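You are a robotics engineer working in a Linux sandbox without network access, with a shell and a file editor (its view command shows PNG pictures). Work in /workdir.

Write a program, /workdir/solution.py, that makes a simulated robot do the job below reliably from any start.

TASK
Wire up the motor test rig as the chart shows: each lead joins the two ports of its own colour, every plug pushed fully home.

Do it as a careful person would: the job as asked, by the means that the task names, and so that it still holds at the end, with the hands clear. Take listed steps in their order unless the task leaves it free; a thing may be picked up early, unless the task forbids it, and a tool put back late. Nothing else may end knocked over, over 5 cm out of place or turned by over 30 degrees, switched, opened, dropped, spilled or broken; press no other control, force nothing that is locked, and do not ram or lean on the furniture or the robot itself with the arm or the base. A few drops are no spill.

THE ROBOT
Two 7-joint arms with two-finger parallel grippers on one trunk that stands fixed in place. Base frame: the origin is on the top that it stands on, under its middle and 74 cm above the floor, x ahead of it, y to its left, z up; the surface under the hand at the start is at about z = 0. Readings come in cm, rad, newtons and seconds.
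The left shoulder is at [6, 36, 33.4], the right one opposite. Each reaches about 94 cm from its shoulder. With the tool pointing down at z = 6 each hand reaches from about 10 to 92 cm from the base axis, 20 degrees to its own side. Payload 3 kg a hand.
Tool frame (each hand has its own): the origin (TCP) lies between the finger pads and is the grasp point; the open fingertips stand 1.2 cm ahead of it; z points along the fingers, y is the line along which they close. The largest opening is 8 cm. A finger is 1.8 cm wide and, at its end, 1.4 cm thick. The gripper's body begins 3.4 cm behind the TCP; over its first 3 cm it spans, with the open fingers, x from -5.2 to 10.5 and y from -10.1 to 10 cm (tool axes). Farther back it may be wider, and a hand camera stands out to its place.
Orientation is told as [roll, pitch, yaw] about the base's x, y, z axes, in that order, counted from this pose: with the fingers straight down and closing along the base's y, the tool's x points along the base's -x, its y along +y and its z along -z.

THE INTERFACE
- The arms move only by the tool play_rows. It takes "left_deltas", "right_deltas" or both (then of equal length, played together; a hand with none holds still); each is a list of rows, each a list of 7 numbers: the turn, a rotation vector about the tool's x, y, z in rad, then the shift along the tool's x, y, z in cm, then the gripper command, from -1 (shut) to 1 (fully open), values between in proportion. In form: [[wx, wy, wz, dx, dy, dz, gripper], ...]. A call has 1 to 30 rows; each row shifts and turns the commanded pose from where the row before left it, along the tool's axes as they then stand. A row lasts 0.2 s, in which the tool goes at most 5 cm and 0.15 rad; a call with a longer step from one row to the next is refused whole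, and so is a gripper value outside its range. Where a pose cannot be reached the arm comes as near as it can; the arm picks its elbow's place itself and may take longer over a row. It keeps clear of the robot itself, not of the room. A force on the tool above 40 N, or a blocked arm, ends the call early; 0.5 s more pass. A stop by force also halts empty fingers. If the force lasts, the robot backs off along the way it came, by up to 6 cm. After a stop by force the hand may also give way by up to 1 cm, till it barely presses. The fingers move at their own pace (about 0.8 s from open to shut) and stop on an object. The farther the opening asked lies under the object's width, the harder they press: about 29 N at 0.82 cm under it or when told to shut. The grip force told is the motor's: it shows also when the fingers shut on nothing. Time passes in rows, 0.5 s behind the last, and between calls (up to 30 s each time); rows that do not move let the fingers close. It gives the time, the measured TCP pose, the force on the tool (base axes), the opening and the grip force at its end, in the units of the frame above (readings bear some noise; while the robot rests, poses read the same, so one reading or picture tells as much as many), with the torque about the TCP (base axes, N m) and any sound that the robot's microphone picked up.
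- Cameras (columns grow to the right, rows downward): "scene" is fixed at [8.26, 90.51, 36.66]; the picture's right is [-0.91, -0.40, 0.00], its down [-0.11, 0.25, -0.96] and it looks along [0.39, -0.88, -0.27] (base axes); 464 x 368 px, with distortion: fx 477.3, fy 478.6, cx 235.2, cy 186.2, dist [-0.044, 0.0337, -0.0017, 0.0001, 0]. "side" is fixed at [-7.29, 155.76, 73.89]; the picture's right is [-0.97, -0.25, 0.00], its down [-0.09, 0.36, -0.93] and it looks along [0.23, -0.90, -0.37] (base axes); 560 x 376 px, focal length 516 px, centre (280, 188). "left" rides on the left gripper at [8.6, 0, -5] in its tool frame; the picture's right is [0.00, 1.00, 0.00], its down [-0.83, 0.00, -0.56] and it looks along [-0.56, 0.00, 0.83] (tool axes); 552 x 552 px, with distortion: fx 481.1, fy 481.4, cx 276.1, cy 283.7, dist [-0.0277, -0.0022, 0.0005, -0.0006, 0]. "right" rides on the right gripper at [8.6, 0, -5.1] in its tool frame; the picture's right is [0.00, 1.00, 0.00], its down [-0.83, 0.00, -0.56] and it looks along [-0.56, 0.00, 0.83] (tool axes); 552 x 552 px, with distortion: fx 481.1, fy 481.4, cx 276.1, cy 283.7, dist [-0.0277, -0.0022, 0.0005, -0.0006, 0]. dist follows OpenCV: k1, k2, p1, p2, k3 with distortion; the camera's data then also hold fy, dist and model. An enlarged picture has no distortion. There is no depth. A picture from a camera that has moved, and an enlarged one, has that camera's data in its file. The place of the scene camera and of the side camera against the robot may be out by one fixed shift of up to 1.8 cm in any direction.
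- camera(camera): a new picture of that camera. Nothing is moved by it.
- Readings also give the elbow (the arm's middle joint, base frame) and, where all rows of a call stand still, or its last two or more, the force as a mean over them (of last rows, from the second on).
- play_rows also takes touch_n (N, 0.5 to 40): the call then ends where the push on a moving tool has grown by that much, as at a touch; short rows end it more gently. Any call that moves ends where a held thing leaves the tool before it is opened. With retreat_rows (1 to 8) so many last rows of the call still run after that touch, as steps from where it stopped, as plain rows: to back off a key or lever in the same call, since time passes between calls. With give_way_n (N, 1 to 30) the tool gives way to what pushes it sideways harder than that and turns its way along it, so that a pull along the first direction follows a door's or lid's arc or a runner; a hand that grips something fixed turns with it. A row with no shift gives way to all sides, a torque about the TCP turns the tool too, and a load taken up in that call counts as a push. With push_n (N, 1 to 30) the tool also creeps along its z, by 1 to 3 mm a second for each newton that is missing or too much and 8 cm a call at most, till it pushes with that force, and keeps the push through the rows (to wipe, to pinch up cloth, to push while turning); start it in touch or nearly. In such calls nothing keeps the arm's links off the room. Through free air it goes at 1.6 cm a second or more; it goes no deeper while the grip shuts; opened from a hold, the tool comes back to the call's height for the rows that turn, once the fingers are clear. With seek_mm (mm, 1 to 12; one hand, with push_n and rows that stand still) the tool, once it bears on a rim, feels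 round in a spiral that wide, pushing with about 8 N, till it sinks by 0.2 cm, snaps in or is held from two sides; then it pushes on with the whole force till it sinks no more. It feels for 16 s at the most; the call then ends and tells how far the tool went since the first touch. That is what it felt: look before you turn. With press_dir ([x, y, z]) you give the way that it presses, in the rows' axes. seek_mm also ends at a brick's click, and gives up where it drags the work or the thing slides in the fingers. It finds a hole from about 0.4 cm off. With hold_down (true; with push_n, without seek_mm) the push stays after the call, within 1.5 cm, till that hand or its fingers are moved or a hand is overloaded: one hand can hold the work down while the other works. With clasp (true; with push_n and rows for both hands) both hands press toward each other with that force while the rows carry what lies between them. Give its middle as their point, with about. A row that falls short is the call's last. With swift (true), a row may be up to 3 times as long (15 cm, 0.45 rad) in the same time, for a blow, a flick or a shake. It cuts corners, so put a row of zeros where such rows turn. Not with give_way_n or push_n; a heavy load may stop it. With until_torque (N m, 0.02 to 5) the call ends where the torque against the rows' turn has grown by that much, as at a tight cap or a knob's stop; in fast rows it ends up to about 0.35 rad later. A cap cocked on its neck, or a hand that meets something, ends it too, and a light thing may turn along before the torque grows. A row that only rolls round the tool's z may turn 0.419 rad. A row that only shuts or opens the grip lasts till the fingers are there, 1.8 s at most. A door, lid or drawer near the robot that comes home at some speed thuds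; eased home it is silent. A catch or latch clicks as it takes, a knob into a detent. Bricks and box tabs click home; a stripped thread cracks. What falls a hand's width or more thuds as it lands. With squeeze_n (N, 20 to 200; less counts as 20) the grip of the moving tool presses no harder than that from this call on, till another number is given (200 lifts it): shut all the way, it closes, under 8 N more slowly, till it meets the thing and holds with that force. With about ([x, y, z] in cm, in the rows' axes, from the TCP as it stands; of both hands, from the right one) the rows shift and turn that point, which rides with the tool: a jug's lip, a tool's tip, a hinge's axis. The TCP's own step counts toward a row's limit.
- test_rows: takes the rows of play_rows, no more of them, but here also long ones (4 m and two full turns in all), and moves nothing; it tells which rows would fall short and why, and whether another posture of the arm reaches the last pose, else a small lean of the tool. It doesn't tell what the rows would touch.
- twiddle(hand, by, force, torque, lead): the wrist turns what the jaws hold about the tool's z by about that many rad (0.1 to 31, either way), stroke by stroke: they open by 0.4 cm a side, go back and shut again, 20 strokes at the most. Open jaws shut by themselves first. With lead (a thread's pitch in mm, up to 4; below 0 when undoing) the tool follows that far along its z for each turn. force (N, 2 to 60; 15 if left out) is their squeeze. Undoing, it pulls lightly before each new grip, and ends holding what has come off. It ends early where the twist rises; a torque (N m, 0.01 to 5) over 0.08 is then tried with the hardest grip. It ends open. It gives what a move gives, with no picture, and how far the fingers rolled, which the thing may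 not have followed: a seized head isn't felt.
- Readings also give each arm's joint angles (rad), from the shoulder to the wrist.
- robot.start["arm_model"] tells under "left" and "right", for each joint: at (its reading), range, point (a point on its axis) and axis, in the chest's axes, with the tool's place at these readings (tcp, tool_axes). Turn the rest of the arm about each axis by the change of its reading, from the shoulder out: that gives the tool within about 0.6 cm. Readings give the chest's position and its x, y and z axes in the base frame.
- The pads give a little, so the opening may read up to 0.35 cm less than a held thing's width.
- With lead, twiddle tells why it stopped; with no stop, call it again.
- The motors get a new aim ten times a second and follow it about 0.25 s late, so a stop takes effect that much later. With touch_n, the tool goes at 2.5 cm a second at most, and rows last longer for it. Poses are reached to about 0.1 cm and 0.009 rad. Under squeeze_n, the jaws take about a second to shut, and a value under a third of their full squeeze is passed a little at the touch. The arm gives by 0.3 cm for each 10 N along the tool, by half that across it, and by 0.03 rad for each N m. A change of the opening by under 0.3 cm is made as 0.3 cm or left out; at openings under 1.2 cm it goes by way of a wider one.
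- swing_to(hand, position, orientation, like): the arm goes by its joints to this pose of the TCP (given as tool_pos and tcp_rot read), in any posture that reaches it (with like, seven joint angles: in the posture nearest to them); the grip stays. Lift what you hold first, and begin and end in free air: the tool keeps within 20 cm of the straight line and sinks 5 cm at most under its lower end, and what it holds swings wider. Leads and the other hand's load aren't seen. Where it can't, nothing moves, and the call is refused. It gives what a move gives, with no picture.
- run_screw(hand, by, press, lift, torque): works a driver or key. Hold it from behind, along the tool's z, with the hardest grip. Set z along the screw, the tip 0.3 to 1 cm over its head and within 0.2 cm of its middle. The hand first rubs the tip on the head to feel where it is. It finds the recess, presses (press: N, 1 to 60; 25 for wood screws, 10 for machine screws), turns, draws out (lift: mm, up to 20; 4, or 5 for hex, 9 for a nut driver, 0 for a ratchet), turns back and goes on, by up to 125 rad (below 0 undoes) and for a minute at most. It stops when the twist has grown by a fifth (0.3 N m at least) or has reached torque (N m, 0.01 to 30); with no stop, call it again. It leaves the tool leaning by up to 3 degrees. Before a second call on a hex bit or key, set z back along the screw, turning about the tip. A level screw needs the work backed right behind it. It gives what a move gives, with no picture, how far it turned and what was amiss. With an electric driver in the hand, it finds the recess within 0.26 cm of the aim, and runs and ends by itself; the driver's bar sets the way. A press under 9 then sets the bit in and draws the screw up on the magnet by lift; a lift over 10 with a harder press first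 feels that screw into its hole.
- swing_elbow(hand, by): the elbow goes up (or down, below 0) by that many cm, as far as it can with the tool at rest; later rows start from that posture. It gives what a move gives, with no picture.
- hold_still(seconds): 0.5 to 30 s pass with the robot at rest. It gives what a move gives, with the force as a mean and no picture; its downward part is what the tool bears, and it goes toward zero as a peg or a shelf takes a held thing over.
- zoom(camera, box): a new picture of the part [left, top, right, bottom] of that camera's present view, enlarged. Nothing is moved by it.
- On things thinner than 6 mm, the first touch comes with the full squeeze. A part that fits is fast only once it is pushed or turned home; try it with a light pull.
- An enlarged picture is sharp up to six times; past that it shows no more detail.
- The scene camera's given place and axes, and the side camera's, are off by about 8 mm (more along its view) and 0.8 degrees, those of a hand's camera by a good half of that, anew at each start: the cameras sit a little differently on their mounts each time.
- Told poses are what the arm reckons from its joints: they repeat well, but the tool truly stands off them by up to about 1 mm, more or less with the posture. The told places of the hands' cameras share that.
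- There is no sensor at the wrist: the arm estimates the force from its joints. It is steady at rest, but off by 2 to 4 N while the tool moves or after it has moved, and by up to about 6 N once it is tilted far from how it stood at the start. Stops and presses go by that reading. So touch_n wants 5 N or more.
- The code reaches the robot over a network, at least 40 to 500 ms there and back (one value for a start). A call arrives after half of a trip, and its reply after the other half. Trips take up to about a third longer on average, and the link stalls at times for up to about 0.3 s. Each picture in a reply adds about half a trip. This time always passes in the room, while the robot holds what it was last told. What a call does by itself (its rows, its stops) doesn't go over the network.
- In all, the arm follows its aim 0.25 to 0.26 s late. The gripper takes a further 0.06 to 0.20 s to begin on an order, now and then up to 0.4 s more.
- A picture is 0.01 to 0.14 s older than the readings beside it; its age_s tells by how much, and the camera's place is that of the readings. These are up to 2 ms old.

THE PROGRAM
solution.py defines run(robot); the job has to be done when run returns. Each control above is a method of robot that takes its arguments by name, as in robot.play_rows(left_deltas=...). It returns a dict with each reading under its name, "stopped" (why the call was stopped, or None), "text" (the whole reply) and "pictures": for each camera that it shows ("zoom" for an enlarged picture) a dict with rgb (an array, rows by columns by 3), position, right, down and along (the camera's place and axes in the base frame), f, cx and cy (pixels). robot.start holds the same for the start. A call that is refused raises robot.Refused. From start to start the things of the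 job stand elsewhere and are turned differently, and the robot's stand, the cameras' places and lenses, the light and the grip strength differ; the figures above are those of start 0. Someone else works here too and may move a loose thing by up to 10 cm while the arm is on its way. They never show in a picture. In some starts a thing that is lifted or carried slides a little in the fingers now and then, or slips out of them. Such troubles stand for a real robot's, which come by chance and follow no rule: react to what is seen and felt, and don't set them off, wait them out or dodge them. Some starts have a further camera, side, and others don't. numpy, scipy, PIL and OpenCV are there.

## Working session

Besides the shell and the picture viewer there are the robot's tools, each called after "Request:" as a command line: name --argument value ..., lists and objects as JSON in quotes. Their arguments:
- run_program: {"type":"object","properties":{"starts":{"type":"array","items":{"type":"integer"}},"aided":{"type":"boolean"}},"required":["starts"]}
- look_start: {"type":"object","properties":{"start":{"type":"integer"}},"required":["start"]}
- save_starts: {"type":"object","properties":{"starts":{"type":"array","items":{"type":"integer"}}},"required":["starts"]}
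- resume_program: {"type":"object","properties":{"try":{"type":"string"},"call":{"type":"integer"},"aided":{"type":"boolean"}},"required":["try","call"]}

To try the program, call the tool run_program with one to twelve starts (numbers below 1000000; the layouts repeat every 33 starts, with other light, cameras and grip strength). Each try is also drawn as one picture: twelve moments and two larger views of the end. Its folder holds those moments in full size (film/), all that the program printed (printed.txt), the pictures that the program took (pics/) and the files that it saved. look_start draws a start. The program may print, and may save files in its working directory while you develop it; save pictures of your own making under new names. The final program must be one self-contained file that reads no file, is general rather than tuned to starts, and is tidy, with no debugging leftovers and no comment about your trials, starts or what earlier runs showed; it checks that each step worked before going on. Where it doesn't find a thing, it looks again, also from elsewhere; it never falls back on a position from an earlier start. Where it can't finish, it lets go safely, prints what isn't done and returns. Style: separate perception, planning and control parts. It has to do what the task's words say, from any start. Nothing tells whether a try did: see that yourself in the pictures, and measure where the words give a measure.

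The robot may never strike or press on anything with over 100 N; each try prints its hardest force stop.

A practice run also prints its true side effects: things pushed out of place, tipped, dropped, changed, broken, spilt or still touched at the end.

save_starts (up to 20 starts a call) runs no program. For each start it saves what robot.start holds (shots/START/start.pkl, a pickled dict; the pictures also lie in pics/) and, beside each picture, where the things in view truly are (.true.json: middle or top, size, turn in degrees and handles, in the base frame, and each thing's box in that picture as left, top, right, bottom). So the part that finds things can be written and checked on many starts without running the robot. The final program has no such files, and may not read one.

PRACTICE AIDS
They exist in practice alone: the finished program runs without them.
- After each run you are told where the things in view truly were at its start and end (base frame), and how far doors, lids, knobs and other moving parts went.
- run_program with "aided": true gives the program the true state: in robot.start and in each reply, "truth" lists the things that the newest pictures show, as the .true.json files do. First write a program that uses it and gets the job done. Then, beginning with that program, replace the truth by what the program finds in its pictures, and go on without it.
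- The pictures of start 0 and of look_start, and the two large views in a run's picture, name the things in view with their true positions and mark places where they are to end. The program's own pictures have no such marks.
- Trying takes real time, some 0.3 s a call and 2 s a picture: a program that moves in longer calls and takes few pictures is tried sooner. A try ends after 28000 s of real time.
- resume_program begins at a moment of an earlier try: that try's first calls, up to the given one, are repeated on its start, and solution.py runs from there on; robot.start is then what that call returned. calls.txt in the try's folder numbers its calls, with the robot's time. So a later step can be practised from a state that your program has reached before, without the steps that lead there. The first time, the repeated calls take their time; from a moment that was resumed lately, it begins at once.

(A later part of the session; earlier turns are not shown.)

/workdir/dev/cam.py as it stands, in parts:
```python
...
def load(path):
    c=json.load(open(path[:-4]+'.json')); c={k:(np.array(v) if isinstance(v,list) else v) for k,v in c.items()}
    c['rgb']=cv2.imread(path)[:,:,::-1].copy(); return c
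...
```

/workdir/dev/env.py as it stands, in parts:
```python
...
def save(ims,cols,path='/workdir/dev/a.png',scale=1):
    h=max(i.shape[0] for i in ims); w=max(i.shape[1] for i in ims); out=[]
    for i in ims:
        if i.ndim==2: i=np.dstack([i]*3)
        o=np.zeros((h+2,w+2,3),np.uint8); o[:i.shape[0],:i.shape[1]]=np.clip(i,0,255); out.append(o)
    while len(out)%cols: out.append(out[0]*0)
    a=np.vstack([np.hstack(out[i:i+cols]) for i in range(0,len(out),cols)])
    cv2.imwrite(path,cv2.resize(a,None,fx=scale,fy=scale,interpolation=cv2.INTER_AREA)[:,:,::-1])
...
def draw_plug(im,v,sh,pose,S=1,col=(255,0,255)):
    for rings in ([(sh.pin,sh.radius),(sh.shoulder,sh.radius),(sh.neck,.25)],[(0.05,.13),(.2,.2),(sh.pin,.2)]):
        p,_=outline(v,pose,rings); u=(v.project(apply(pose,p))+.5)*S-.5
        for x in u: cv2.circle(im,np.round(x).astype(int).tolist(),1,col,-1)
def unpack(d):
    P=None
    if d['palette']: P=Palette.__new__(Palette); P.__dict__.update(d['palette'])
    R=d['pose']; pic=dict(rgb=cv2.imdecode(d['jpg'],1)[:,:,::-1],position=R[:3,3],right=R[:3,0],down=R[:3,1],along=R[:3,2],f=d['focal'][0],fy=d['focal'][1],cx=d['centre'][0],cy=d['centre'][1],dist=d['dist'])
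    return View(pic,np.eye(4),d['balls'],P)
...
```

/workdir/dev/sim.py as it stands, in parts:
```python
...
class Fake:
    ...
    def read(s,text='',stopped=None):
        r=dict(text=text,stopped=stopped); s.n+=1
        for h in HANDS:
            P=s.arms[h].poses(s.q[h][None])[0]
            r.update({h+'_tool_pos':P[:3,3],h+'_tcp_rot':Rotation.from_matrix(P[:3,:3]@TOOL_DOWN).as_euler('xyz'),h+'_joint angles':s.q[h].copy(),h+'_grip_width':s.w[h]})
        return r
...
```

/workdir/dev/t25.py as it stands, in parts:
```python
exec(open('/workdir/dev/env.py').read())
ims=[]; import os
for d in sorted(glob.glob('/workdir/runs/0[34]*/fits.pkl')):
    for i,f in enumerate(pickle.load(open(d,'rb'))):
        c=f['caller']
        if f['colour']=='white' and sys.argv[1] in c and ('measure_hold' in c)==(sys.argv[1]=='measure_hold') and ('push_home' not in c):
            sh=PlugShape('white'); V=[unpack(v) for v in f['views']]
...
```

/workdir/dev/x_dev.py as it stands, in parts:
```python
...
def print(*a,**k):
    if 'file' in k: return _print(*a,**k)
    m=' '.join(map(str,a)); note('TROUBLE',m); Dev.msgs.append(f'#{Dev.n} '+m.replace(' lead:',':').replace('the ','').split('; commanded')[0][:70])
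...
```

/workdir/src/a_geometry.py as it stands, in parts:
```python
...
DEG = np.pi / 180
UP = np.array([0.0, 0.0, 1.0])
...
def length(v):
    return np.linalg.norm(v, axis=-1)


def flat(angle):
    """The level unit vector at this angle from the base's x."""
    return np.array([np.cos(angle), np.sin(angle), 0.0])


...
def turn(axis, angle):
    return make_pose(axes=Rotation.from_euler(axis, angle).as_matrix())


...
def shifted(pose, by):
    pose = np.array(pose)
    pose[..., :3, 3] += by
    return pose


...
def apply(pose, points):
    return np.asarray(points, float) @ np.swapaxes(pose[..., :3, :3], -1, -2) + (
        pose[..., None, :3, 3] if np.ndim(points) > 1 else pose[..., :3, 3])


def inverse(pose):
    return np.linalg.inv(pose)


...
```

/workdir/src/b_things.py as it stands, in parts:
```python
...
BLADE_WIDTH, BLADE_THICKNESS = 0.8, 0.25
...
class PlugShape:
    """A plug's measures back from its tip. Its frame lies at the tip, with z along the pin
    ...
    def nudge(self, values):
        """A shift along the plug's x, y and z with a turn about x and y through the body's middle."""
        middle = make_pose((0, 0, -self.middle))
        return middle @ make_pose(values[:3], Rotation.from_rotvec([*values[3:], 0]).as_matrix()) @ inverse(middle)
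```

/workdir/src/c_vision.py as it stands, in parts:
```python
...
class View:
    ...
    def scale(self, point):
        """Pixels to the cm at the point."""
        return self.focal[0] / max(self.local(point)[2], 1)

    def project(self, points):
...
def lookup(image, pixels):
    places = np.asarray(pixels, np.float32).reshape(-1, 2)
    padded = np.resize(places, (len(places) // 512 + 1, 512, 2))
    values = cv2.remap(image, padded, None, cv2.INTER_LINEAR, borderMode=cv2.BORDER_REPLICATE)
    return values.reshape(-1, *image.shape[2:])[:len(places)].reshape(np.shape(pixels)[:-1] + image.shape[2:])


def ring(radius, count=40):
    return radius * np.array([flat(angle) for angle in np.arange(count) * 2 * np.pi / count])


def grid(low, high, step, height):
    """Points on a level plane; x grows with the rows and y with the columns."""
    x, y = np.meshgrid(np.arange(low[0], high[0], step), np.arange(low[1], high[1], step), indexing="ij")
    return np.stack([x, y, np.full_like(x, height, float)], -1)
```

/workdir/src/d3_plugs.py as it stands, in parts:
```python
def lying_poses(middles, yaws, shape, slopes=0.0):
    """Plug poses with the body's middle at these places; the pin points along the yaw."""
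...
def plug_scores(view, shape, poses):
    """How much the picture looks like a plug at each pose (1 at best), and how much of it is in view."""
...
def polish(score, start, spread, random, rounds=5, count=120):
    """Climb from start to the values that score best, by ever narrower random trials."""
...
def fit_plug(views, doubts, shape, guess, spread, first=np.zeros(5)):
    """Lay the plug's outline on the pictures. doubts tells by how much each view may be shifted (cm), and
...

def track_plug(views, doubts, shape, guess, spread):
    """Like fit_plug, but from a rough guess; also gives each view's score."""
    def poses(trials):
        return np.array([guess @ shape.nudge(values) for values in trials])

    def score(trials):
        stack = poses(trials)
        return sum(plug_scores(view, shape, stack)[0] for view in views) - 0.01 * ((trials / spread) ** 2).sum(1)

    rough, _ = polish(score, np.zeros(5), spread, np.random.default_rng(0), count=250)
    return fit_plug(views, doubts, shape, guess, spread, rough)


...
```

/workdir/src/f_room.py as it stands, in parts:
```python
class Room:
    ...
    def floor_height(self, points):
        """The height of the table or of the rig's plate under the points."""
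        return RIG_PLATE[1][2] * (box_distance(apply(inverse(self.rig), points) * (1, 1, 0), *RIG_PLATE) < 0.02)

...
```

View /workdir/dev/a.png

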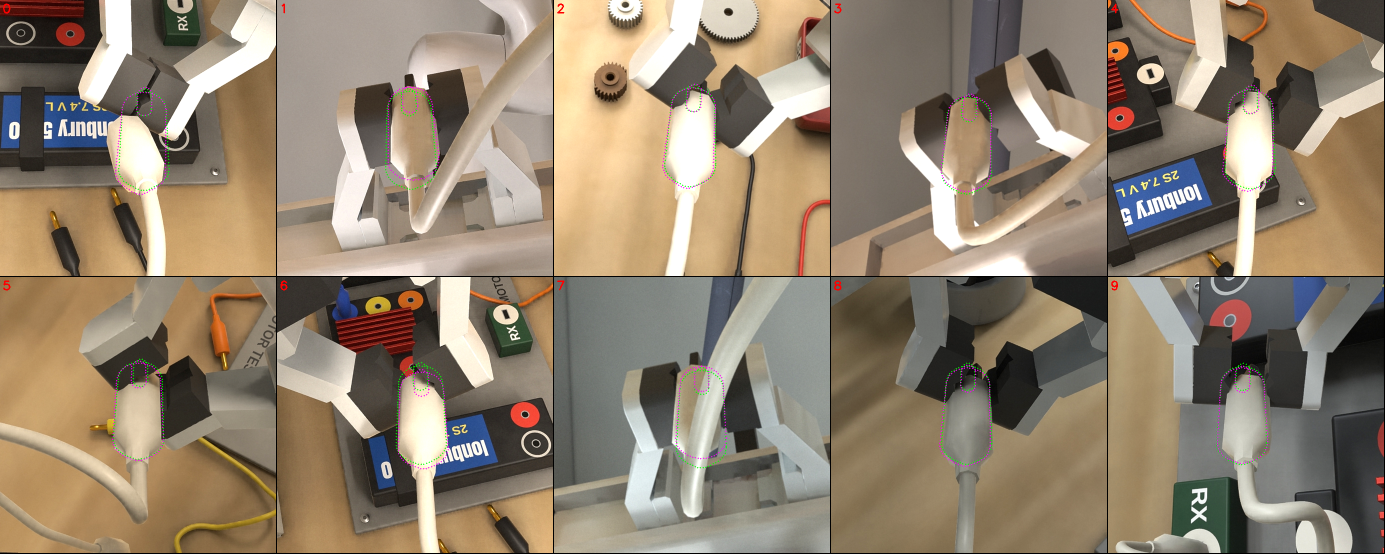

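```bash
cd /workdir && python3 - <<'EOF'
p='src/d3_plugs.py'; s=open(p).read()
s=s[:s.index("def track_plug(")]
s+='''def track_plug(view, doubt, shape, guess, spread):
    """Like fit_plug in one view, but from a rough guess."""
    def score(trials):
        poses = np.array([guess @ shape.nudge(values) for values in trials])
        return plug_scores(view, shape, poses)[0] - 0.01 * ((trials / spread) ** 2).sum(1)

    rough = np.zeros(5)
    if shape.colour != "white":
        rough, _ = polish(score, rough, spread, np.random.default_rng(0), count=250)
    pose, fits = fit_plug([view], [doubt], shape, guess, spread, rough)
    return pose, fits[0]


def locate_resting_plug(views, shape, guess, room):
    """A plug's pose from a view from above and others from the side, and the share of its outline
    that fits. Unless they show otherwise, it lies flat."""
    middle, yaw = shape.centre(guess), np.arctan2(guess[1, 2], guess[0, 2])
    ray, doubts = views[0].place - middle, [1e-3] + [0.05] * (len(views) - 1)
    rises, slopes = grid((-0.6, -48 * DEG), (3.5, 49 * DEG), (0.15, 6 * DEG), 0).reshape(-1, 3).T[:2]
    options = []
    for pointing in (yaw, yaw + np.pi):
        poses = lying_poses(middle + rises[:, None] * ray / ray[2], pointing, shape, slopes)
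        scores = sum(plug_scores(view, shape, poses)[0] for view in views) - 0.05 * (np.abs(rises) + np.abs(slopes))
        free, fits = fit_plug(views, doubts, shape, poses[scores.argmax()], (0.3, 0.3, 0.4, 0.15, 0.15))
        centre = shape.centre(free)
        rest = room.floor_height(centre) + shape.radius
        level = lying_poses((*centre[:2], rest), [np.arctan2(free[1, 2], free[0, 2])], shape)[0]
        level, level_fits = fit_plug(views, doubts, shape, level, (0.04, 0.4, 0.4, 0.1, 0.02))
        raised = (abs(free[2, 2]) > 0.08 or centre[2] > rest + 0.2) and sum(fits) > sum(level_fits) + 0.08
        pose, fits = (free, fits) if raised else (level, level_fits)
        likeness = sum(plug_scores(view, shape, pose[None])[0][0] for view in views)
        options.append((sum(fits) + likeness, pose, np.mean(fits)))
    return max(options, key=lambda option: option[0])[1:]


def blade_matches(sightings, shape, rolls, play):
    """How well a flat blade's outline meets the edges of something dark, at each roll about the plug's
    axis, and with which shift along the camera's right and down (cm, at most play).

    sightings are (view, plug's pose), in all of which the plug stands alike to the camera."""
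    view, plug = sightings[0]
    fineness, half, slopes = 60, 70 + int(60 * play), 0
    middle = apply(plug, (0, 0, -shape.pin / 2))
    zoom = fineness / view.scale(middle)
    canvas = (np.dstack(np.meshgrid(*[np.arange(-half, half + 1)] * 2))) / zoom
    for picture, pose in sightings:
        grey = cv2.GaussianBlur(picture.image.max(-1), (0, 0), 1.3 / zoom)
        grey = lookup(grey, picture.project(apply(pose, (0, 0, -shape.pin / 2))) + canvas)
        slope = np.dstack(np.gradient(grey)[::-1]) / cv2.GaussianBlur(grey + 12, (0, 0), 4)[..., None]
        slopes = slopes + np.float32(slope / (length(slope) + 0.15)[..., None]) / len(sightings)

    def hull(points):
        return cv2.convexHull(np.int32(16 * (zoom * (view.project(points) - view.project(middle)) + 70)))

    def filled(points):
        return np.float32(cv2.fillConvexPoly(np.zeros((141, 141), np.uint8), hull(points), 255, cv2.LINE_AA, 4)) / 255

    body = np.concatenate([ring(shape.radius + 0.1) - behind * UP for behind in (shape.pin - 0.1, shape.shoulder)])
    beyond = 1 - filled(apply(plug, body))
    corners = np.array(list(itertools.product((-1, 1), (-1, 1), (-2, 0)))) * (BLADE_WIDTH, BLADE_THICKNESS, shape.pin)
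    scores, shifts = [], []
    for roll in rolls:
        blade = filled(apply(plug @ turn("z", roll), corners / 2))
        edges = np.float32(-np.dstack(np.gradient(blade)[::-1]) * beyond[..., None])
        match = cv2.matchTemplate(slopes, edges, cv2.TM_CCORR) / (length(edges).sum() + 25)
        scores.append(match.max())
        shifts.append((np.array(np.unravel_index(match.argmax(), match.shape)[::-1]) - half + 70) / fineness)
    return np.array(scores), np.array(shifts)


def resting_roll(views, shape, plug):
    """By how much a lying plug has to be turned about its axis to have its blade as the views show it."""
    rolls = np.arange(-90, 90, 4) * DEG
    if not shape.keyed:
        return 0.0
    return rolls[sum(blade_matches([(view, plug)], shape, rolls, 0.2)[0] for view in views).argmax()]


def locate_blade(sightings, shape):
    """The first sighting's plug, turned and shifted to where the pictures have its blade, and how well it fits."""
    rolls = np.arange(-90, 90, 1.5) * DEG
    scores, shifts = blade_matches(sightings, shape, rolls, 0.6)
    (view, plug), best = sightings[0], scores.argmax()
    return shifted(plug @ turn("z", rolls[best]), view.pose[:3, :2] @ shifts[best]), scores[best]
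'''
open(p,'w').write(s)
p='src/c_vision.py'; s=open(p).read()
s=s.replace('''    x, y = np.meshgrid(np.arange(low[0], high[0], step), np.arange(low[1], high[1], step), indexing="ij")''','''    x, y = np.meshgrid(*map(np.arange, low[:2], high[:2], np.broadcast_to(step, 2)), indexing="ij")''')
open(p,'w').write(s)
EOF
cat > dev/t26.py <<'EOF'
exec(open('/workdir/dev/env.py').read())
ims=[]; import os
def draw_blade(im,v,sh,pose,col=(255,0,255)):
    c=np.array(list(itertools.product((-1, 1), (-1, 1), (-2, 0))))*(BLADE_WIDTH,BLADE_THICKNESS,sh.pin)/2
    h=cv2.convexHull(np.int32(16*v.project(apply(pose,c)))); cv2.polylines(im,[h],True,col,1,cv2.LINE_AA,4)
for d in sorted(glob.glob('/workdir/runs/0[34]*/fits.pkl')):
    for i,f in enumerate(pickle.load(open(d,'rb'))):
        c=f['caller']
        if f['colour']=='white' and 'measure_hold' in c:
            sh=PlugShape('white'); v=unpack(f['views'][0])
            pose,fit=track_plug(v,.03,sh,f['guess'],f['spread']); t=time.time()
            p2,sc=locate_blade([(v,pose)],sh); D=inverse(pose)@p2
            print(len(ims),d.split('/')[3],i,round(fit,2),'roll',round(np.arctan2(D[1,0],D[0,0])/DEG),D[:3,3],round(sc,2),round(time.time()-t,2))
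            im=np.clip(v.image*1.5,0,255); draw_blade(im,v,sh,p2); u=np.int32(np.clip(v.project(p2[:3,3]),(110,70),(442,400))); im=np.ascontiguousarray(im[u[1]-70:u[1]+150,u[0]-110:u[0]+110]); cv2.putText(im,str(len(ims)),(5,25),0,.8,(255,0,0),2); ims.append(im)
save(ims[-24:],6)
EOF
python3 dev/t26.py
```

```text
0 031_start2 21 0.41 roll 24 [-0.01  0.02 -0.01] 0.41 0.51
1 036_start0 53 0.57 roll -16 [-0.    0.05  0.01] 0.39 0.54
2 036_start0 54 0.62 roll -33 [ 0.04  0.01 -0.03] 0.32 0.53
3 036_start0 55 0.55 roll -39 [-0.13 -0.    0.09] 0.29 0.53
4 036_start0 56 0.78 roll -16 [-0.16  0.2   0.16] 0.25 0.5
5 036_start1 51 0.65 roll 13 [ 0.06 -0.01  0.04] 0.4 0.52
6 036_start1 52 0.76 roll -15 [ 0.01 -0.05  0.03] 0.48 0.53
7 036_start1 53 0.6 roll 17 [-0.02  0.08 -0.02] 0.43 0.53
8 036_start1 54 0.62 roll 23 [0.17 0.01 0.14] 0.41 0.52
9 036_start1 59 0.79 roll -8 [-0.11  0.05 -0.07] 0.3 0.53
10 036_start2 50 0.77 roll -22 [-0.02 -0.02 -0.  ] 0.32 0.54
11 036_start2 51 0.49 roll -22 [ 0.04 -0.11  0.08] 0.44 0.59
12 036_start2 52 0.63 roll 18 [-0.05  0.05 -0.04] 0.4 0.54
13 036_start2 53 0.4 roll 16 [-0.21  0.02 -0.14] 0.39 0.52
14 036_start2 58 0.7 roll 3 [-0.03 -0.02 -0.  ] 0.44 0.5
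15 036_start2 59 0.42 roll 3 [ 0.12  0.07 -0.  ] 0.39 0.55
16 036_start2 60 0.51 roll 6 [ 0.04  0.3  -0.17] 0.38 0.53
17 036_start2 65 0.65 roll 15 [ 0.01 -0.05  0.  ] 0.32 0.51
18 036_start3 52 0.48 roll 0 [ 0.04  0.1  -0.03] 0.34 0.58
19 036_start3 57 0.66 roll 0 [-0.09  0.   -0.05] 0.45 0.53
20 036_start3 62 0.58 roll -9 [-0.09  0.07 -0.08] 0.37 0.54
21 036_start3 63 0.55 roll -14 [-0.16  0.13 -0.12] 0.42 0.54
22 036_start3 64 0.4 roll 28 [-0.68 -0.27 -0.36] 0.07 0.53
23 036_start3 65 0.41 roll 75 [-0.45  0.06 -0.43] 0.18 0.54
```

View /workdir/dev/a.png

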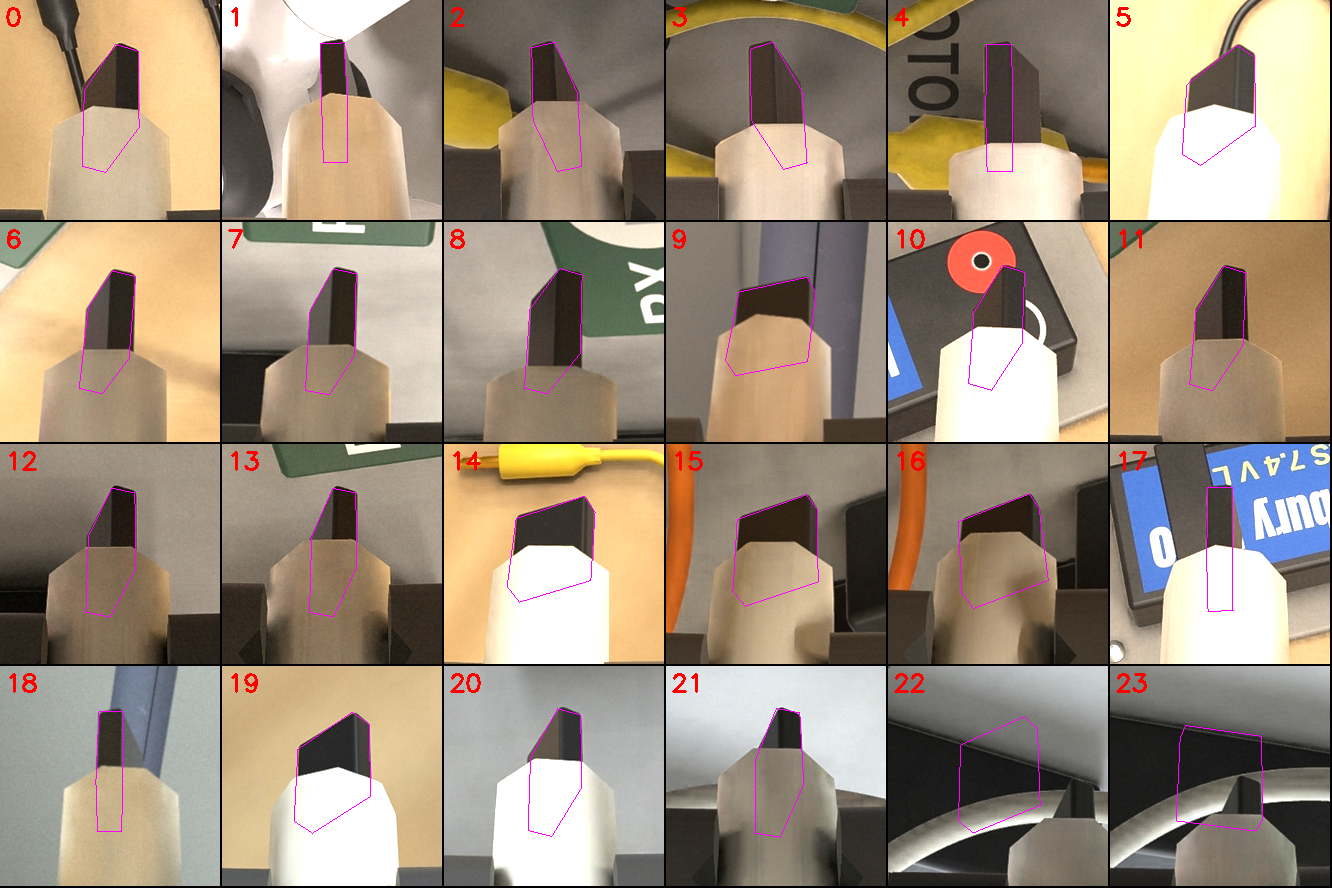

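```bash
cd /workdir && cat dev/x_e1.py; for r in 037_start1 038_start1 039_start1; do echo == $r; head -c 1500 runs/$r/printed.txt; done; grep -n "push_n" runs/036_start1/log.txt | tail -8 | cut -c1-260
```

```text
def run(robot):
    H=Hands(robot); h='left'; H.opening[h]=0
    def P(dx,dy,tw,z):
        T=tool_pose((26.99+dx,3.28+dy,z),-19*DEG); A=make_pose((-.4,0,0))
        return T@A@turn('z',-tw*DEG)@inverse(A)
    def F(): return H.reading[h+'_ft_force'][2]
    def probe(dx,dy,tw,mm):
        H.play(h,straight(H.pose(h),shifted(H.pose(h),(6.1-H.pose(h)[2,3])*UP),0.5))
        H.play(h,straight(H.pose(h),P(dx,dy,tw,6.0),1.0)); t=H.reading['t']
        s=H.stand(h,2,push_n=7,seek_mm=mm)
        p=H.pose(h)[:3,3]-P(0,0,tw,0)[:3,3]
        print(f'({dx},{dy},{tw},{mm}):{p[0]:.2f},{p[1]:.2f},z{p[2]:.2f},yaw{H.reading[h+"_tcp_rot"][2]/DEG+19:.0f},F{F():.0f},t{H.reading["t"]-t:.0f}',H.heard('snap'))
    for t in (0,8,-8,16,-16,24,-24): probe(0,0,t,2)
    for d in ((.2,0),(-.2,0),(0,.2),(0,-.2)): probe(*d,0,3)
    print(H.reading['text'][:900])
== 037_start1
(0,0,0):-0.05,-0.03,z5.73 (0.06,0,0):0.17,-0.03,z5.34 (-0.06,0,0):-0.04,-0.06,z5.54 (0.12,0,0):0.12,-0.03,z5.39 (-0.12,0,0):-0.06,0.01,z5.73 (0.2,0,0):0.24,-0.02,z5.55 (-0.2,0,0):-0.17,0.03,z5.71 
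(0,0.06,0):0.04,0.07,z5.70 (0,-0.06,0):0.01,-0.03,z5.67 (0,0.12,0):-0.02,0.11,z5.70 (0,-0.12,0):0.00,-0.14,z5.71 (0,0.2,0):-0.01,0.20,z5.69 (0,-0.2,0):0.05,-0.24,z5.68 
(0,0,6):-0.01,0.00,z5.67 (0,0,-6):-0.01,-0.04,z5.67 (0,0,12):0.00,0.04,z5.65 (0,0,-12):0.09,-0.01,z5.64 (0,0,18):-0.01,-0.01,z5.63 (0,0,-18):0.04,-0.02,z5.63 (0,0,25):0.01,-0.03,z5.61 (0,0,-25):-0.03,-0.03,z5.62 
(0,0,0):-0.03,-0.07,z5.64 == 038_start1
5.70>5.78,4 5.55>5.78,12 
(0,0,0):0.05,0.00,z5.74,F12 (0.08,0,0):-0.03,0.00,z5.72,F13 (-0.08,0,0):-0.04,-0.02,z5.72,F8 (0.16,0,0):0.14,0.03,z5.71,F5 (-0.16,0,0):-0.12,0.02,z5.71,F4 (0.25,0,0):0.19,-0.06,z5.71,F9 (-0.25,0,0):-0.27,-0.04,z5.56,F3 
(0,0.08,0):0.01,0.05,z5.73,F6 (0,-0.08,0):0.04,-0.10,z5.72,F4 (0,0.16,0):0.02,0.15,z5.71,F9 (0,-0.16,0):-0.03,-0.15,z5.72,F6 (0,0.25,0):0.03,0.23,z5.72,F7 (0,-0.25,0):0.04,-0.22,z5.73,F5 
(0,0,7):0.01,-0.04,z5.70,F3 (0,0,-7):-0.06,0.05,z5.64,F1 (0,0,14):-0.02,0.02,z5.62,F1 (0,0,-14):-0.02,-0.03,z5.59,F2 (0,0,21):0.02,0.01,z5.65,F5 (0,0,-21):-0.03,0.00,z5.63,F2 
(0,0,0):0.05,0.03,z5.62,F2 == 039_start1
(0):0.06,0.03,z5.80,F13 (0):0.09,-0.06,z5.59,F3 (0):-0.07,-0.06,z5.74,F10 (0):0.18,-0.04,z5.57,F6 (0):-0.15,-0.06,z5.73,F10 (0):-0.24,-0.03,z5.74,F11 
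(0):0.00,0.04,z5.71,F11 (0):-0.05,-0.06,z5.73,F7 (0):0.06,0.17,z5.70,F8 (0):0.06,-0.19,z5.72,F9 (0):0.06,0.21,z5.72,F8 (0):0.07,-0.23,z5.70,F7 
(7):0.00,-0.04,z5.70,F7 (-7):0.00,0.01,z5.69,F10 (14):0.04,-0.00,z5.69,F7 (-14):-0.01,0.00,z5.68,F9 (21):0.01,-0.06,z5.67,F10 (-21):-0.03,-0.03,z5.70,F6 
(0):-0.01,-0.02,z5.68,F9 614:   #429 t746 play r [27.7   2.68  5.14] [ 0 -7 93] w 1.06 F [ 4. -1.  7.] {'push_n': 30, 'seek_mm': 4}  
621:   #433 t768 play r [27.74  2.2   4.08] [-4 -7 80] w 1.07 F [-0. -1.  9.] {'push_n': 30, 'seek_mm': 4} it sank and bears again, or is held from two sides 
628:   #437 t790 play r [27.92  2.92  4.76] [  0  -7 125] w 1.07 F [1. 3. 7.] {'push_n': 30, 'seek_mm': 4}  
696:   #484 t886 play l [27.17  3.33  4.13] [  0   0 -19] w 1.06 F [-1.  2.  2.] {'push_n': 30, 'seek_mm': 4} it sank and bears again, or is held from two sides heard: snap
838:   #581 t1025 play r [29.29 15.47  4.94] [  0   3 165] w 1.09 F [1. 1. 2.] {'push_n': 30, 'seek_mm': 4} it sank and bears again, or is held from two sides heard: snap
888:   #618 t1086 play l [40.03  7.09  5.12] [ 1  6 45] w 1.06 F [-0.  3.  0.] {'push_n': 30, 'seek_mm': 4} it sank and bears again, or is held from two sides heard: snap
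943:   #658 t1152 play r [29.19 13.15  5.22] [  0  -3 120] w 1.06 F [1. 1. 4.] {'push_n': 30, 'seek_mm': 4} it sank and bears again, or is held from two sides heard: snap
995:   #697 t1215 play l [36.18  6.85  5.11] [ 0 -1 45] w 1.1 F [-2.  2.  2.] {'push_n': 30, 'seek_mm': 4} it sank and bears again, or is held from two sides heard: snap
```

```bash
cd /workdir && cat > dev/t27.py <<'EOF'
exec(open('/workdir/dev/env.py').read())
import collections
R=collections.defaultdict(list)
for d in sorted(glob.glob('/workdir/runs/%s*/fits.pkl'%sys.argv[1])):
    for i,f in enumerate(pickle.load(open(d,'rb'))):
        c=f['caller']; k='hold' if 'measure_hold' in c else 'over' if 'hand_over' in c else 'near' if 'pick_up' in c[-2:] else None
        if k: R[k,f['colour']].append(int(100*f['fits'][0]))
for k in sorted(R): print(k,*sorted(R[k]))
EOF
python3 dev/t27.py 03
```

```text
('hold', 'black') 26 38 46 50 50 53 58 61 64 65 68 69
('hold', 'blue') 51 56 65 70 71 72 74 76 80 80 80 80 87 88
('hold', 'orange') 59 66 68 68 74 75 78 78 80 80 81 82 82 83 84 84 85 86 86 87 87 88 88 89 90 91 91
('hold', 'red') 71 75 76 79 81 81 82 83 84 85 85 86 86 87 88
('hold', 'white') 4 14 17 20 22 23 26 26 27 27 29 30 37 37 45 47 56 59 63 64 64 71 75 77
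('hold', 'yellow') 24 27 29 35 40 48 50 56 57 75 77 78 78 79 80 80 81 82 82 82 83 83 83 84 85 85 86 87 88
('near', 'black') 37 38 39 45 49 56 62 69 75 77 78 82 84 85 87 87 90 90 91 91 91
('near', 'blue') 60 62 64 64 66 67 67 72 74 75 76 76 79 80 80 81 81 81 83 85 86 90 92
('near', 'orange') 45 57 65 66 68 78 78 79 80 80 81 81 81 81 82 82 83 83 83 83 84 84 84 84 85
('near', 'red') 68 69 71 71 71 78 79 79 81 81 84 88 90 90 92
('near', 'white') 51 53 54 54 60 65 67 74 75 83 88 89 90
('near', 'yellow') 46 55 60 63 65 66 71 72 72 81 81 81 82 82 83 84 85 86 87 88
('over', 'black') 18 27 33 33 40 42 45 47 47 47 49 50
('over', 'blue') 26 26 32 45 48 50 52 57 60 60 66 67 69 72
('over', 'orange') 35 48 52 55 57 58 60 62 65 65 66 66 68 69 69 70 72 73 73 77 77 79
('over', 'red') 49 51 52 53 62 63 65 66 68 71 77
('over', 'white') 23 26 27 29 40 50 52 63 64 75
('over', 'yellow') 39 43 45 46 50 58 59 60 60 62 63 66 69 71 71 75
```

```bash
cd /workdir && cat > dev/t28.py <<'EOF'
exec(open('/workdir/dev/env.py').read())
_es=edge_strengths; GEN=False
def edge_strengths(view,colour,pixels,width): return _es(view,'white' if GEN and colour=='black' else colour,pixels,width)
ims=[]
for d in sorted(glob.glob('/workdir/runs/03*/fits.pkl')):
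    for i,f in enumerate(pickle.load(open(d,'rb'))):
        c=f['caller']; k='hold' if 'measure_hold' in c else 'over' if 'hand_over' in c else None
        if f['colour']=='black' and k==sys.argv[1]:
            sh=PlugShape('black'); v=unpack(f['views'][0]); im=np.clip(v.image*2.0,0,255); o=[]
            for GEN,col in ((False,(0,255,0)),(True,(255,0,255))):
                pose,fit=track_plug(v,f['doubts'][0],sh,f['guess'],f['spread']); D=inverse(f['guess'])@pose; draw_plug(im,v,sh,pose,1,col); o+=[D[:3,3],D[:2,2],round(fit,2),'|']
            print(len(ims),*o); cv2.putText(im,str(len(ims)),(5,25),0,.8,(255,0,0),2); ims.append(im[:480,76:476])
save(ims[:12],6,scale=.58)
EOF
python3 dev/t28.py over; python3 dev/t28.py hold
```

```text
0 [ 1.16 -0.09 -0.21] [ 0.34 -0.03] 0.23 | [ 1.39 -0.06 -0.32] [ 0.42 -0.02] 0.37 |
1 [0.54 0.01 0.1 ] [0.12 0.  ] 0.41 | [-0.06 -0.04  0.05] [-0.05 -0.01] 0.65 |
2 [ 0.01 -0.06  0.07] [-0.04 -0.02] 0.41 | [-0.03 -0.01 -0.04] [-0.06 -0.  ] 0.68 |
3 [ 0.33 -0.    0.08] [ 0.11 -0.  ] 0.47 | [-0.05 -0.01  0.05] [-0.01 -0.  ] 0.64 |
4 [ 0.52 -0.01  0.06] [ 0.1 -0. ] 0.5 | [0.07 0.03 0.05] [-0.02  0.01] 0.65 |
5 [-0.07  0.05 -0.04] [-0.02  0.02] 0.5 | [-0.04  0.05 -0.06] [-0.01  0.02] 0.66 |
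6 [0.05 0.04 0.08] [-0.02  0.01] 0.34 | [0.04 0.04 0.07] [-0.01  0.02] 0.7 |
7 [ 0.89 -0.01  0.  ] [ 0.21 -0.  ] 0.71 | [-0.09  0.02 -0.06] [-0.02  0.01] 0.65 |
8 [-0.67  0.05  0.01] [-0.26  0.02] 0.26 | [-0.47  0.07  0.04] [-0.19  0.03] 0.39 |
9 [-0.12  0.06 -0.06] [-0.05  0.02] 0.47 | [-0.09  0.05 -0.08] [-0.03  0.02] 0.65 |
10 [-0.17 -0.03  0.05] [-0.05 -0.01] 0.31 | [-0.18 -0.02  0.05] [-0.05 -0.01] 0.66 |
11 [ 0.74 -0.05 -0.  ] [ 0.11 -0.02] 0.65 | [-0.03  0.03 -0.06] [-0.03  0.01] 0.6 |
0 [-1.14  0.02 -0.14] [-0.28 -0.  ] 0.37 | [ 0.7   0.12 -0.07] [0.16 0.01] 0.86 |
1 [-0.13  0.01 -0.08] [-0.01  0.01] 0.61 | [-0.13  0.01 -0.09] [-0.03  0.01] 0.82 |
2 [-0.05 -0.11  0.08] [0.05 0.01] 0.53 | [ 0.05 -0.11 -0.07] [0.02 0.01] 0.81 |
3 [ 0.01  0.06 -0.01] [0.04 0.01] 0.52 | [ 0.1   0.07 -0.13] [0.02 0.01] 0.88 |
4 [-0.32  0.03 -0.03] [-0.04 -0.  ] 0.47 | [-0.21  0.03 -0.14] [-0.05 -0.  ] 0.74 |
5 [0.05 0.02 0.01] [0.07 0.  ] 0.58 | [ 0.18  0.03 -0.15] [0.04 0.  ] 0.86 |
6 [0.05 0.06 0.04] [0.04 0.  ] 0.5 | [ 0.13  0.06 -0.06] [0.02 0.  ] 0.84 |
7 [-0.28 -0.12 -0.25] [-0.05 -0.01] 0.65 | [-0.26 -0.12 -0.28] [-0.07 -0.01] 0.83 |
8 [-0.21 -0.18  0.14] [-0.1  -0.01] 0.66 | [-0.2  -0.18  0.07] [-0.12 -0.01] 0.81 |
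9 [ 0.07 -0.02 -0.04] [0.08 0.  ] 0.69 | [ 0.15 -0.02 -0.14] [0.06 0.01] 0.85 |
10 [-0.01  0.04  0.02] [-0.01  0.01] 0.37 | [ 0.09  0.05 -0.09] [0.01 0.01] 0.86 |
11 [-0.16  0.08 -0.1 ] [-0.01  0.  ] 0.7 | [-0.08  0.08 -0.15] [0. 0.] 0.85 |
```

View /workdir/dev/a.png

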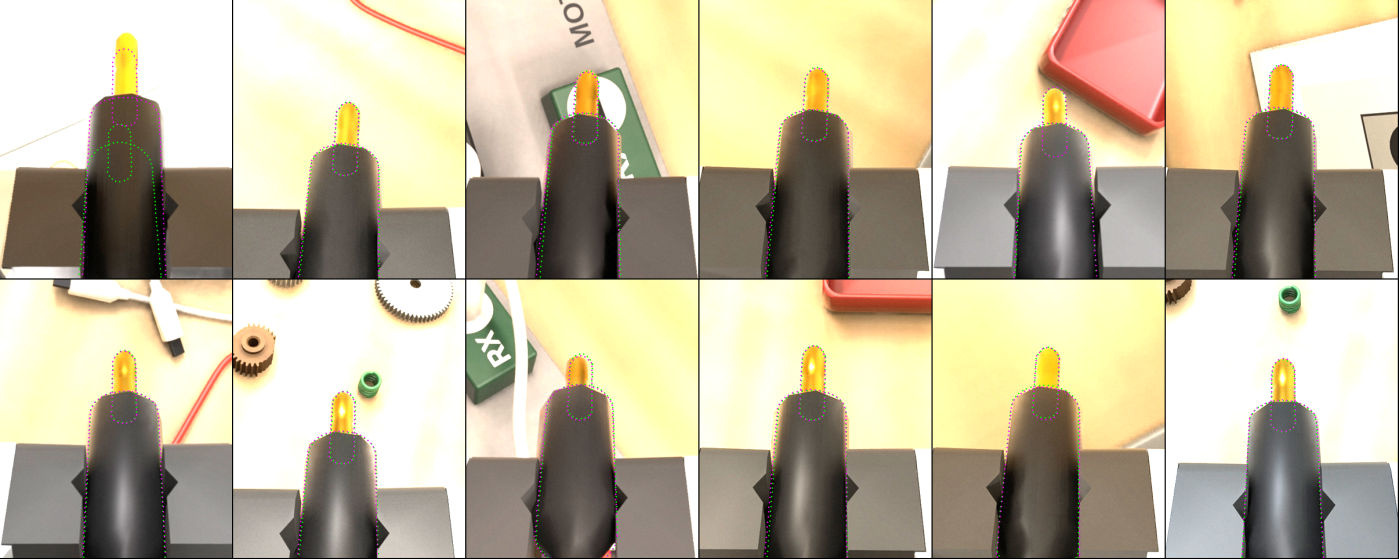

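```bash
cd /workdir && cat > dev/t29.py <<'EOF'
exec(open('/workdir/dev/env.py').read())
import collections
_es=edge_strengths; MODE=0
def edge_strengths(view,colour,pixels,width):
    if colour=='black' or MODE==1: return _es(view,'white',pixels,width)
    if MODE==2 and colour!='white': return 0.5*_es(view,'white',pixels,width)+0.5*np.maximum(_es(view,colour,pixels,width),0)
    return _es(view,colour,pixels,width)
R=collections.defaultdict(list)
for d in sorted(glob.glob('/workdir/runs/036*/fits.pkl')):
    for i,f in enumerate(pickle.load(open(d,'rb'))):
        c=f['caller']; k='hold' if 'measure_hold' in c else 'over' if 'hand_over' in c else None
        if k and 'push_home' not in c and f['colour'] not in('white','black'):
            sh=PlugShape(f['colour']); v=unpack(f['views'][0])
            for MODE in (0,1,2):
                pose,fit=fit_plug([v],f['doubts'],sh,f['guess'],f['spread']); D=inverse(f['guess'])@pose
                R[k,f['colour'],MODE].append((fit[0],length(D[:3,3]),length((inverse(f['guess'])@f['pose'])[:3,3])))
for k in sorted(R):
    a=np.array(R[k]); print(k,'fit',*np.sort(a[:,0]*100).astype(int)[:5],'| move',*np.sort(a[:,1]*100).astype(int)[-5:],'| old',*np.sort(a[:,2]*100).astype(int)[-5:])
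EOF
python3 dev/t29.py
```

```text
('hold', 'blue', 0) fit 49 56 68 70 80 | move 15 24 25 26 62 | old 15 24 25 26 57
('hold', 'blue', 1) fit 60 71 82 82 82 | move 14 17 21 31 32 | old 15 24 25 26 57
('hold', 'blue', 2) fit 65 68 73 80 82 | move 14 15 20 27 28 | old 15 24 25 26 57
('hold', 'orange', 0) fit 74 84 84 86 86 | move 19 19 21 22 41 | old 19 19 21 23 41
('hold', 'orange', 1) fit 86 87 87 88 88 | move 20 21 21 22 33 | old 19 19 21 23 41
('hold', 'orange', 2) fit 79 84 85 86 88 | move 19 19 23 23 41 | old 19 19 21 23 41
('hold', 'red', 0) fit 75 78 81 83 85 | move 16 16 17 24 27 | old 16 16 19 25 27
('hold', 'red', 1) fit 87 88 88 88 88 | move 19 20 26 28 33 | old 16 16 19 25 27
('hold', 'red', 2) fit 79 83 86 86 88 | move 14 16 17 25 26 | old 16 16 19 25 27
('hold', 'yellow', 0) fit 35 77 78 80 80 | move 27 27 29 32 78 | old 27 27 29 32 78
('hold', 'yellow', 1) fit 76 77 81 85 85 | move 32 32 33 37 71 | old 27 27 29 32 78
('hold', 'yellow', 2) fit 57 78 80 81 82 | move 22 24 27 29 30 | old 27 27 29 32 78
('over', 'blue', 0) fit 27 28 35 48 62 | move 15 27 32 62 79 | old 16 27 32 64 78
('over', 'blue', 1) fit 37 51 62 62 72 | move 10 16 16 18 23 | old 16 27 32 64 78
('over', 'blue', 2) fit 37 42 49 56 69 | move 8 26 29 32 72 | old 16 27 32 64 78
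('over', 'orange', 0) fit 35 51 57 71 71 | move 14 16 26 33 46 | old 14 15 27 35 54
('over', 'orange', 1) fit 60 64 65 73 74 | move 15 18 20 24 26 | old 14 15 27 35 54
('over', 'orange', 2) fit 40 50 60 72 74 | move 15 15 27 41 42 | old 14 15 27 35 54
('over', 'red', 0) fit 49 52 63 63 64 | move 8 11 18 26 29 | old 8 10 18 26 29
('over', 'red', 1) fit 59 63 63 66 69 | move 10 11 13 18 20 | old 8 10 18 26 29
('over', 'red', 2) fit 53 60 63 63 66 | move 8 12 18 26 29 | old 8 10 18 26 29
('over', 'yellow', 0) fit 38 47 50 52 59 | move 27 27 34 35 41 | old 27 28 36 36 40
('over', 'yellow', 1) fit 42 55 64 69 69 | move 23 24 24 25 34 | old 27 28 36 36 40
('over', 'yellow', 2) fit 41 52 53 59 64 | move 25 28 30 39 40 | old 27 28 36 36 40
```

```bash
cd /workdir && cat > dev/t30.py <<'EOF'
exec(open('/workdir/dev/env.py').read())
import collections
_es=edge_strengths; MODE=0
def edge_strengths(view,colour,pixels,width): return _es(view,'white' if MODE else colour,pixels,width)
R=collections.defaultdict(list)
for d in sorted(glob.glob('/workdir/runs/036*/fits.pkl')):
    for i,f in enumerate(pickle.load(open(d,'rb'))):
        c=f['caller']
        sh=PlugShape(f['colour'])
        if c[-1]=='locate_resting_plug' and f['colour']!='white':
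            V=[unpack(v) for v in f['views']]
            for k,vs in (('near',V[:1]),('above',V[1:])):
                o=[]
                for MODE in (0,1): o.append(fit_plug(vs,[1e-3],sh,f['pose'],(0.02,.3,.3,.1,.01)))
                D=inverse(o[0][0])@o[1][0]; R[k,f['colour']].append((o[0][1][0],o[1][1][0],length(sh.centre(D)+sh.middle*UP),abs(D[1,2])))
        if 'measure_hold' in c and f['colour']!='white':
            MODE=1; v=unpack(f['views'][0]); p,fit=fit_plug([v],f['doubts'],sh,f['guess'],f['spread'])
            R['score',f['colour']].append((plug_scores(v,sh,p[None])[0][0],fit[0]))
for k in sorted(R):
    a=np.array(R[k])*100
    if k[0]=='score': print(k,*[f'{x:.0f}/{y:.0f}' for x,y in sorted(map(tuple,a))[:9]])
    else: print(k,'fit0',*np.sort(a[:,0]).astype(int)[:4],'fit1',*np.sort(a[:,1]).astype(int)[:4],'| move',*np.sort(a[:,2]).astype(int)[-5:],'| ang',*np.sort(a[:,3]).astype(int)[-4:])
EOF
python3 dev/t30.py
```

```text
('above', 'black') fit0 33 75 87 90 fit1 36 75 90 91 | move 0 1 1 3 26 | ang 0 0 0 1
('above', 'blue') fit0 42 75 75 76 fit1 51 76 77 77 | move 1 2 2 2 4 | ang 0 0 0 1
('above', 'orange') fit0 82 83 83 88 fit1 85 90 90 91 | move 0 0 0 1 1 | ang 0 0 0 0
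('above', 'red') fit0 82 83 84 88 fit1 82 84 88 89 | move 0 0 0 1 1 | ang 0 0 0 0
('above', 'yellow') fit0 60 66 72 73 fit1 65 75 75 76 | move 3 3 3 3 9 | ang 0 0 1 1
('near', 'black') fit0 43 45 47 47 fit1 0 0 72 72 | move 2 2 2 2 35 | ang 0 0 0 0
('near', 'blue') fit0 33 58 59 65 fit1 38 68 68 70 | move 16 21 23 42 89 | ang 1 1 1 1
('near', 'orange') fit0 46 63 68 70 fit1 54 66 69 73 | move 3 4 4 5 8 | ang 0 1 1 2
('near', 'red') fit0 71 71 72 72 fit1 78 80 80 80 | move 19 26 27 27 27 | ang 0 0 1 1
('near', 'yellow') fit0 45 58 65 66 fit1 50 56 56 59 | move 4 15 47 48 51 | ang 0 1 1 1
('score', 'black') 34/88 52/85 55/80 57/86 64/85 64/87
('score', 'blue') 31/61 40/82 53/82 63/71 73/89 79/83
('score', 'orange') 47/89 73/89 78/90 78/89 78/88 78/88 78/86 79/87 79/85
('score', 'red') 69/88 72/89 73/89 73/90 73/87 73/90 73/89 73/90 73/88
('score', 'yellow') 44/52 50/52 51/78 53/47 58/69 65/87 69/57 73/84 79/81
```

```bash
cd /workdir && cat > dev/t31.py <<'EOF'
exec(open('/workdir/dev/env.py').read())
_es=edge_strengths; MODE=0
def edge_strengths(view,colour,pixels,width): return _es(view,'white' if MODE else colour,pixels,width)
ims=[]
for d in sorted(glob.glob('/workdir/runs/036*/fits.pkl')):
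    for i,f in enumerate(pickle.load(open(d,'rb'))):
        c=f['caller']; sh=PlugShape(f['colour'])
        if c[-1]=='locate_resting_plug' and f['colour']!='white':
            v=unpack(f['views'][0]); o=[]
            for MODE in (0,1): o.append(fit_plug([v],[1e-3],sh,f['pose'],(0.02,.3,.3,.1,.01)))
            D=inverse(o[0][0])@o[1][0]
            if length(sh.centre(D)+sh.middle*UP)>.18:
                im=np.clip(v.image*1.2,0,255); draw_plug(im,v,sh,o[0][0],1,(0,255,0)); draw_plug(im,v,sh,o[1][0]); ims.append(im[40:500,150:400])
save(ims[:14],7,scale=.75)
EOF
python3 dev/t31.py
```

```text
(no output)
```

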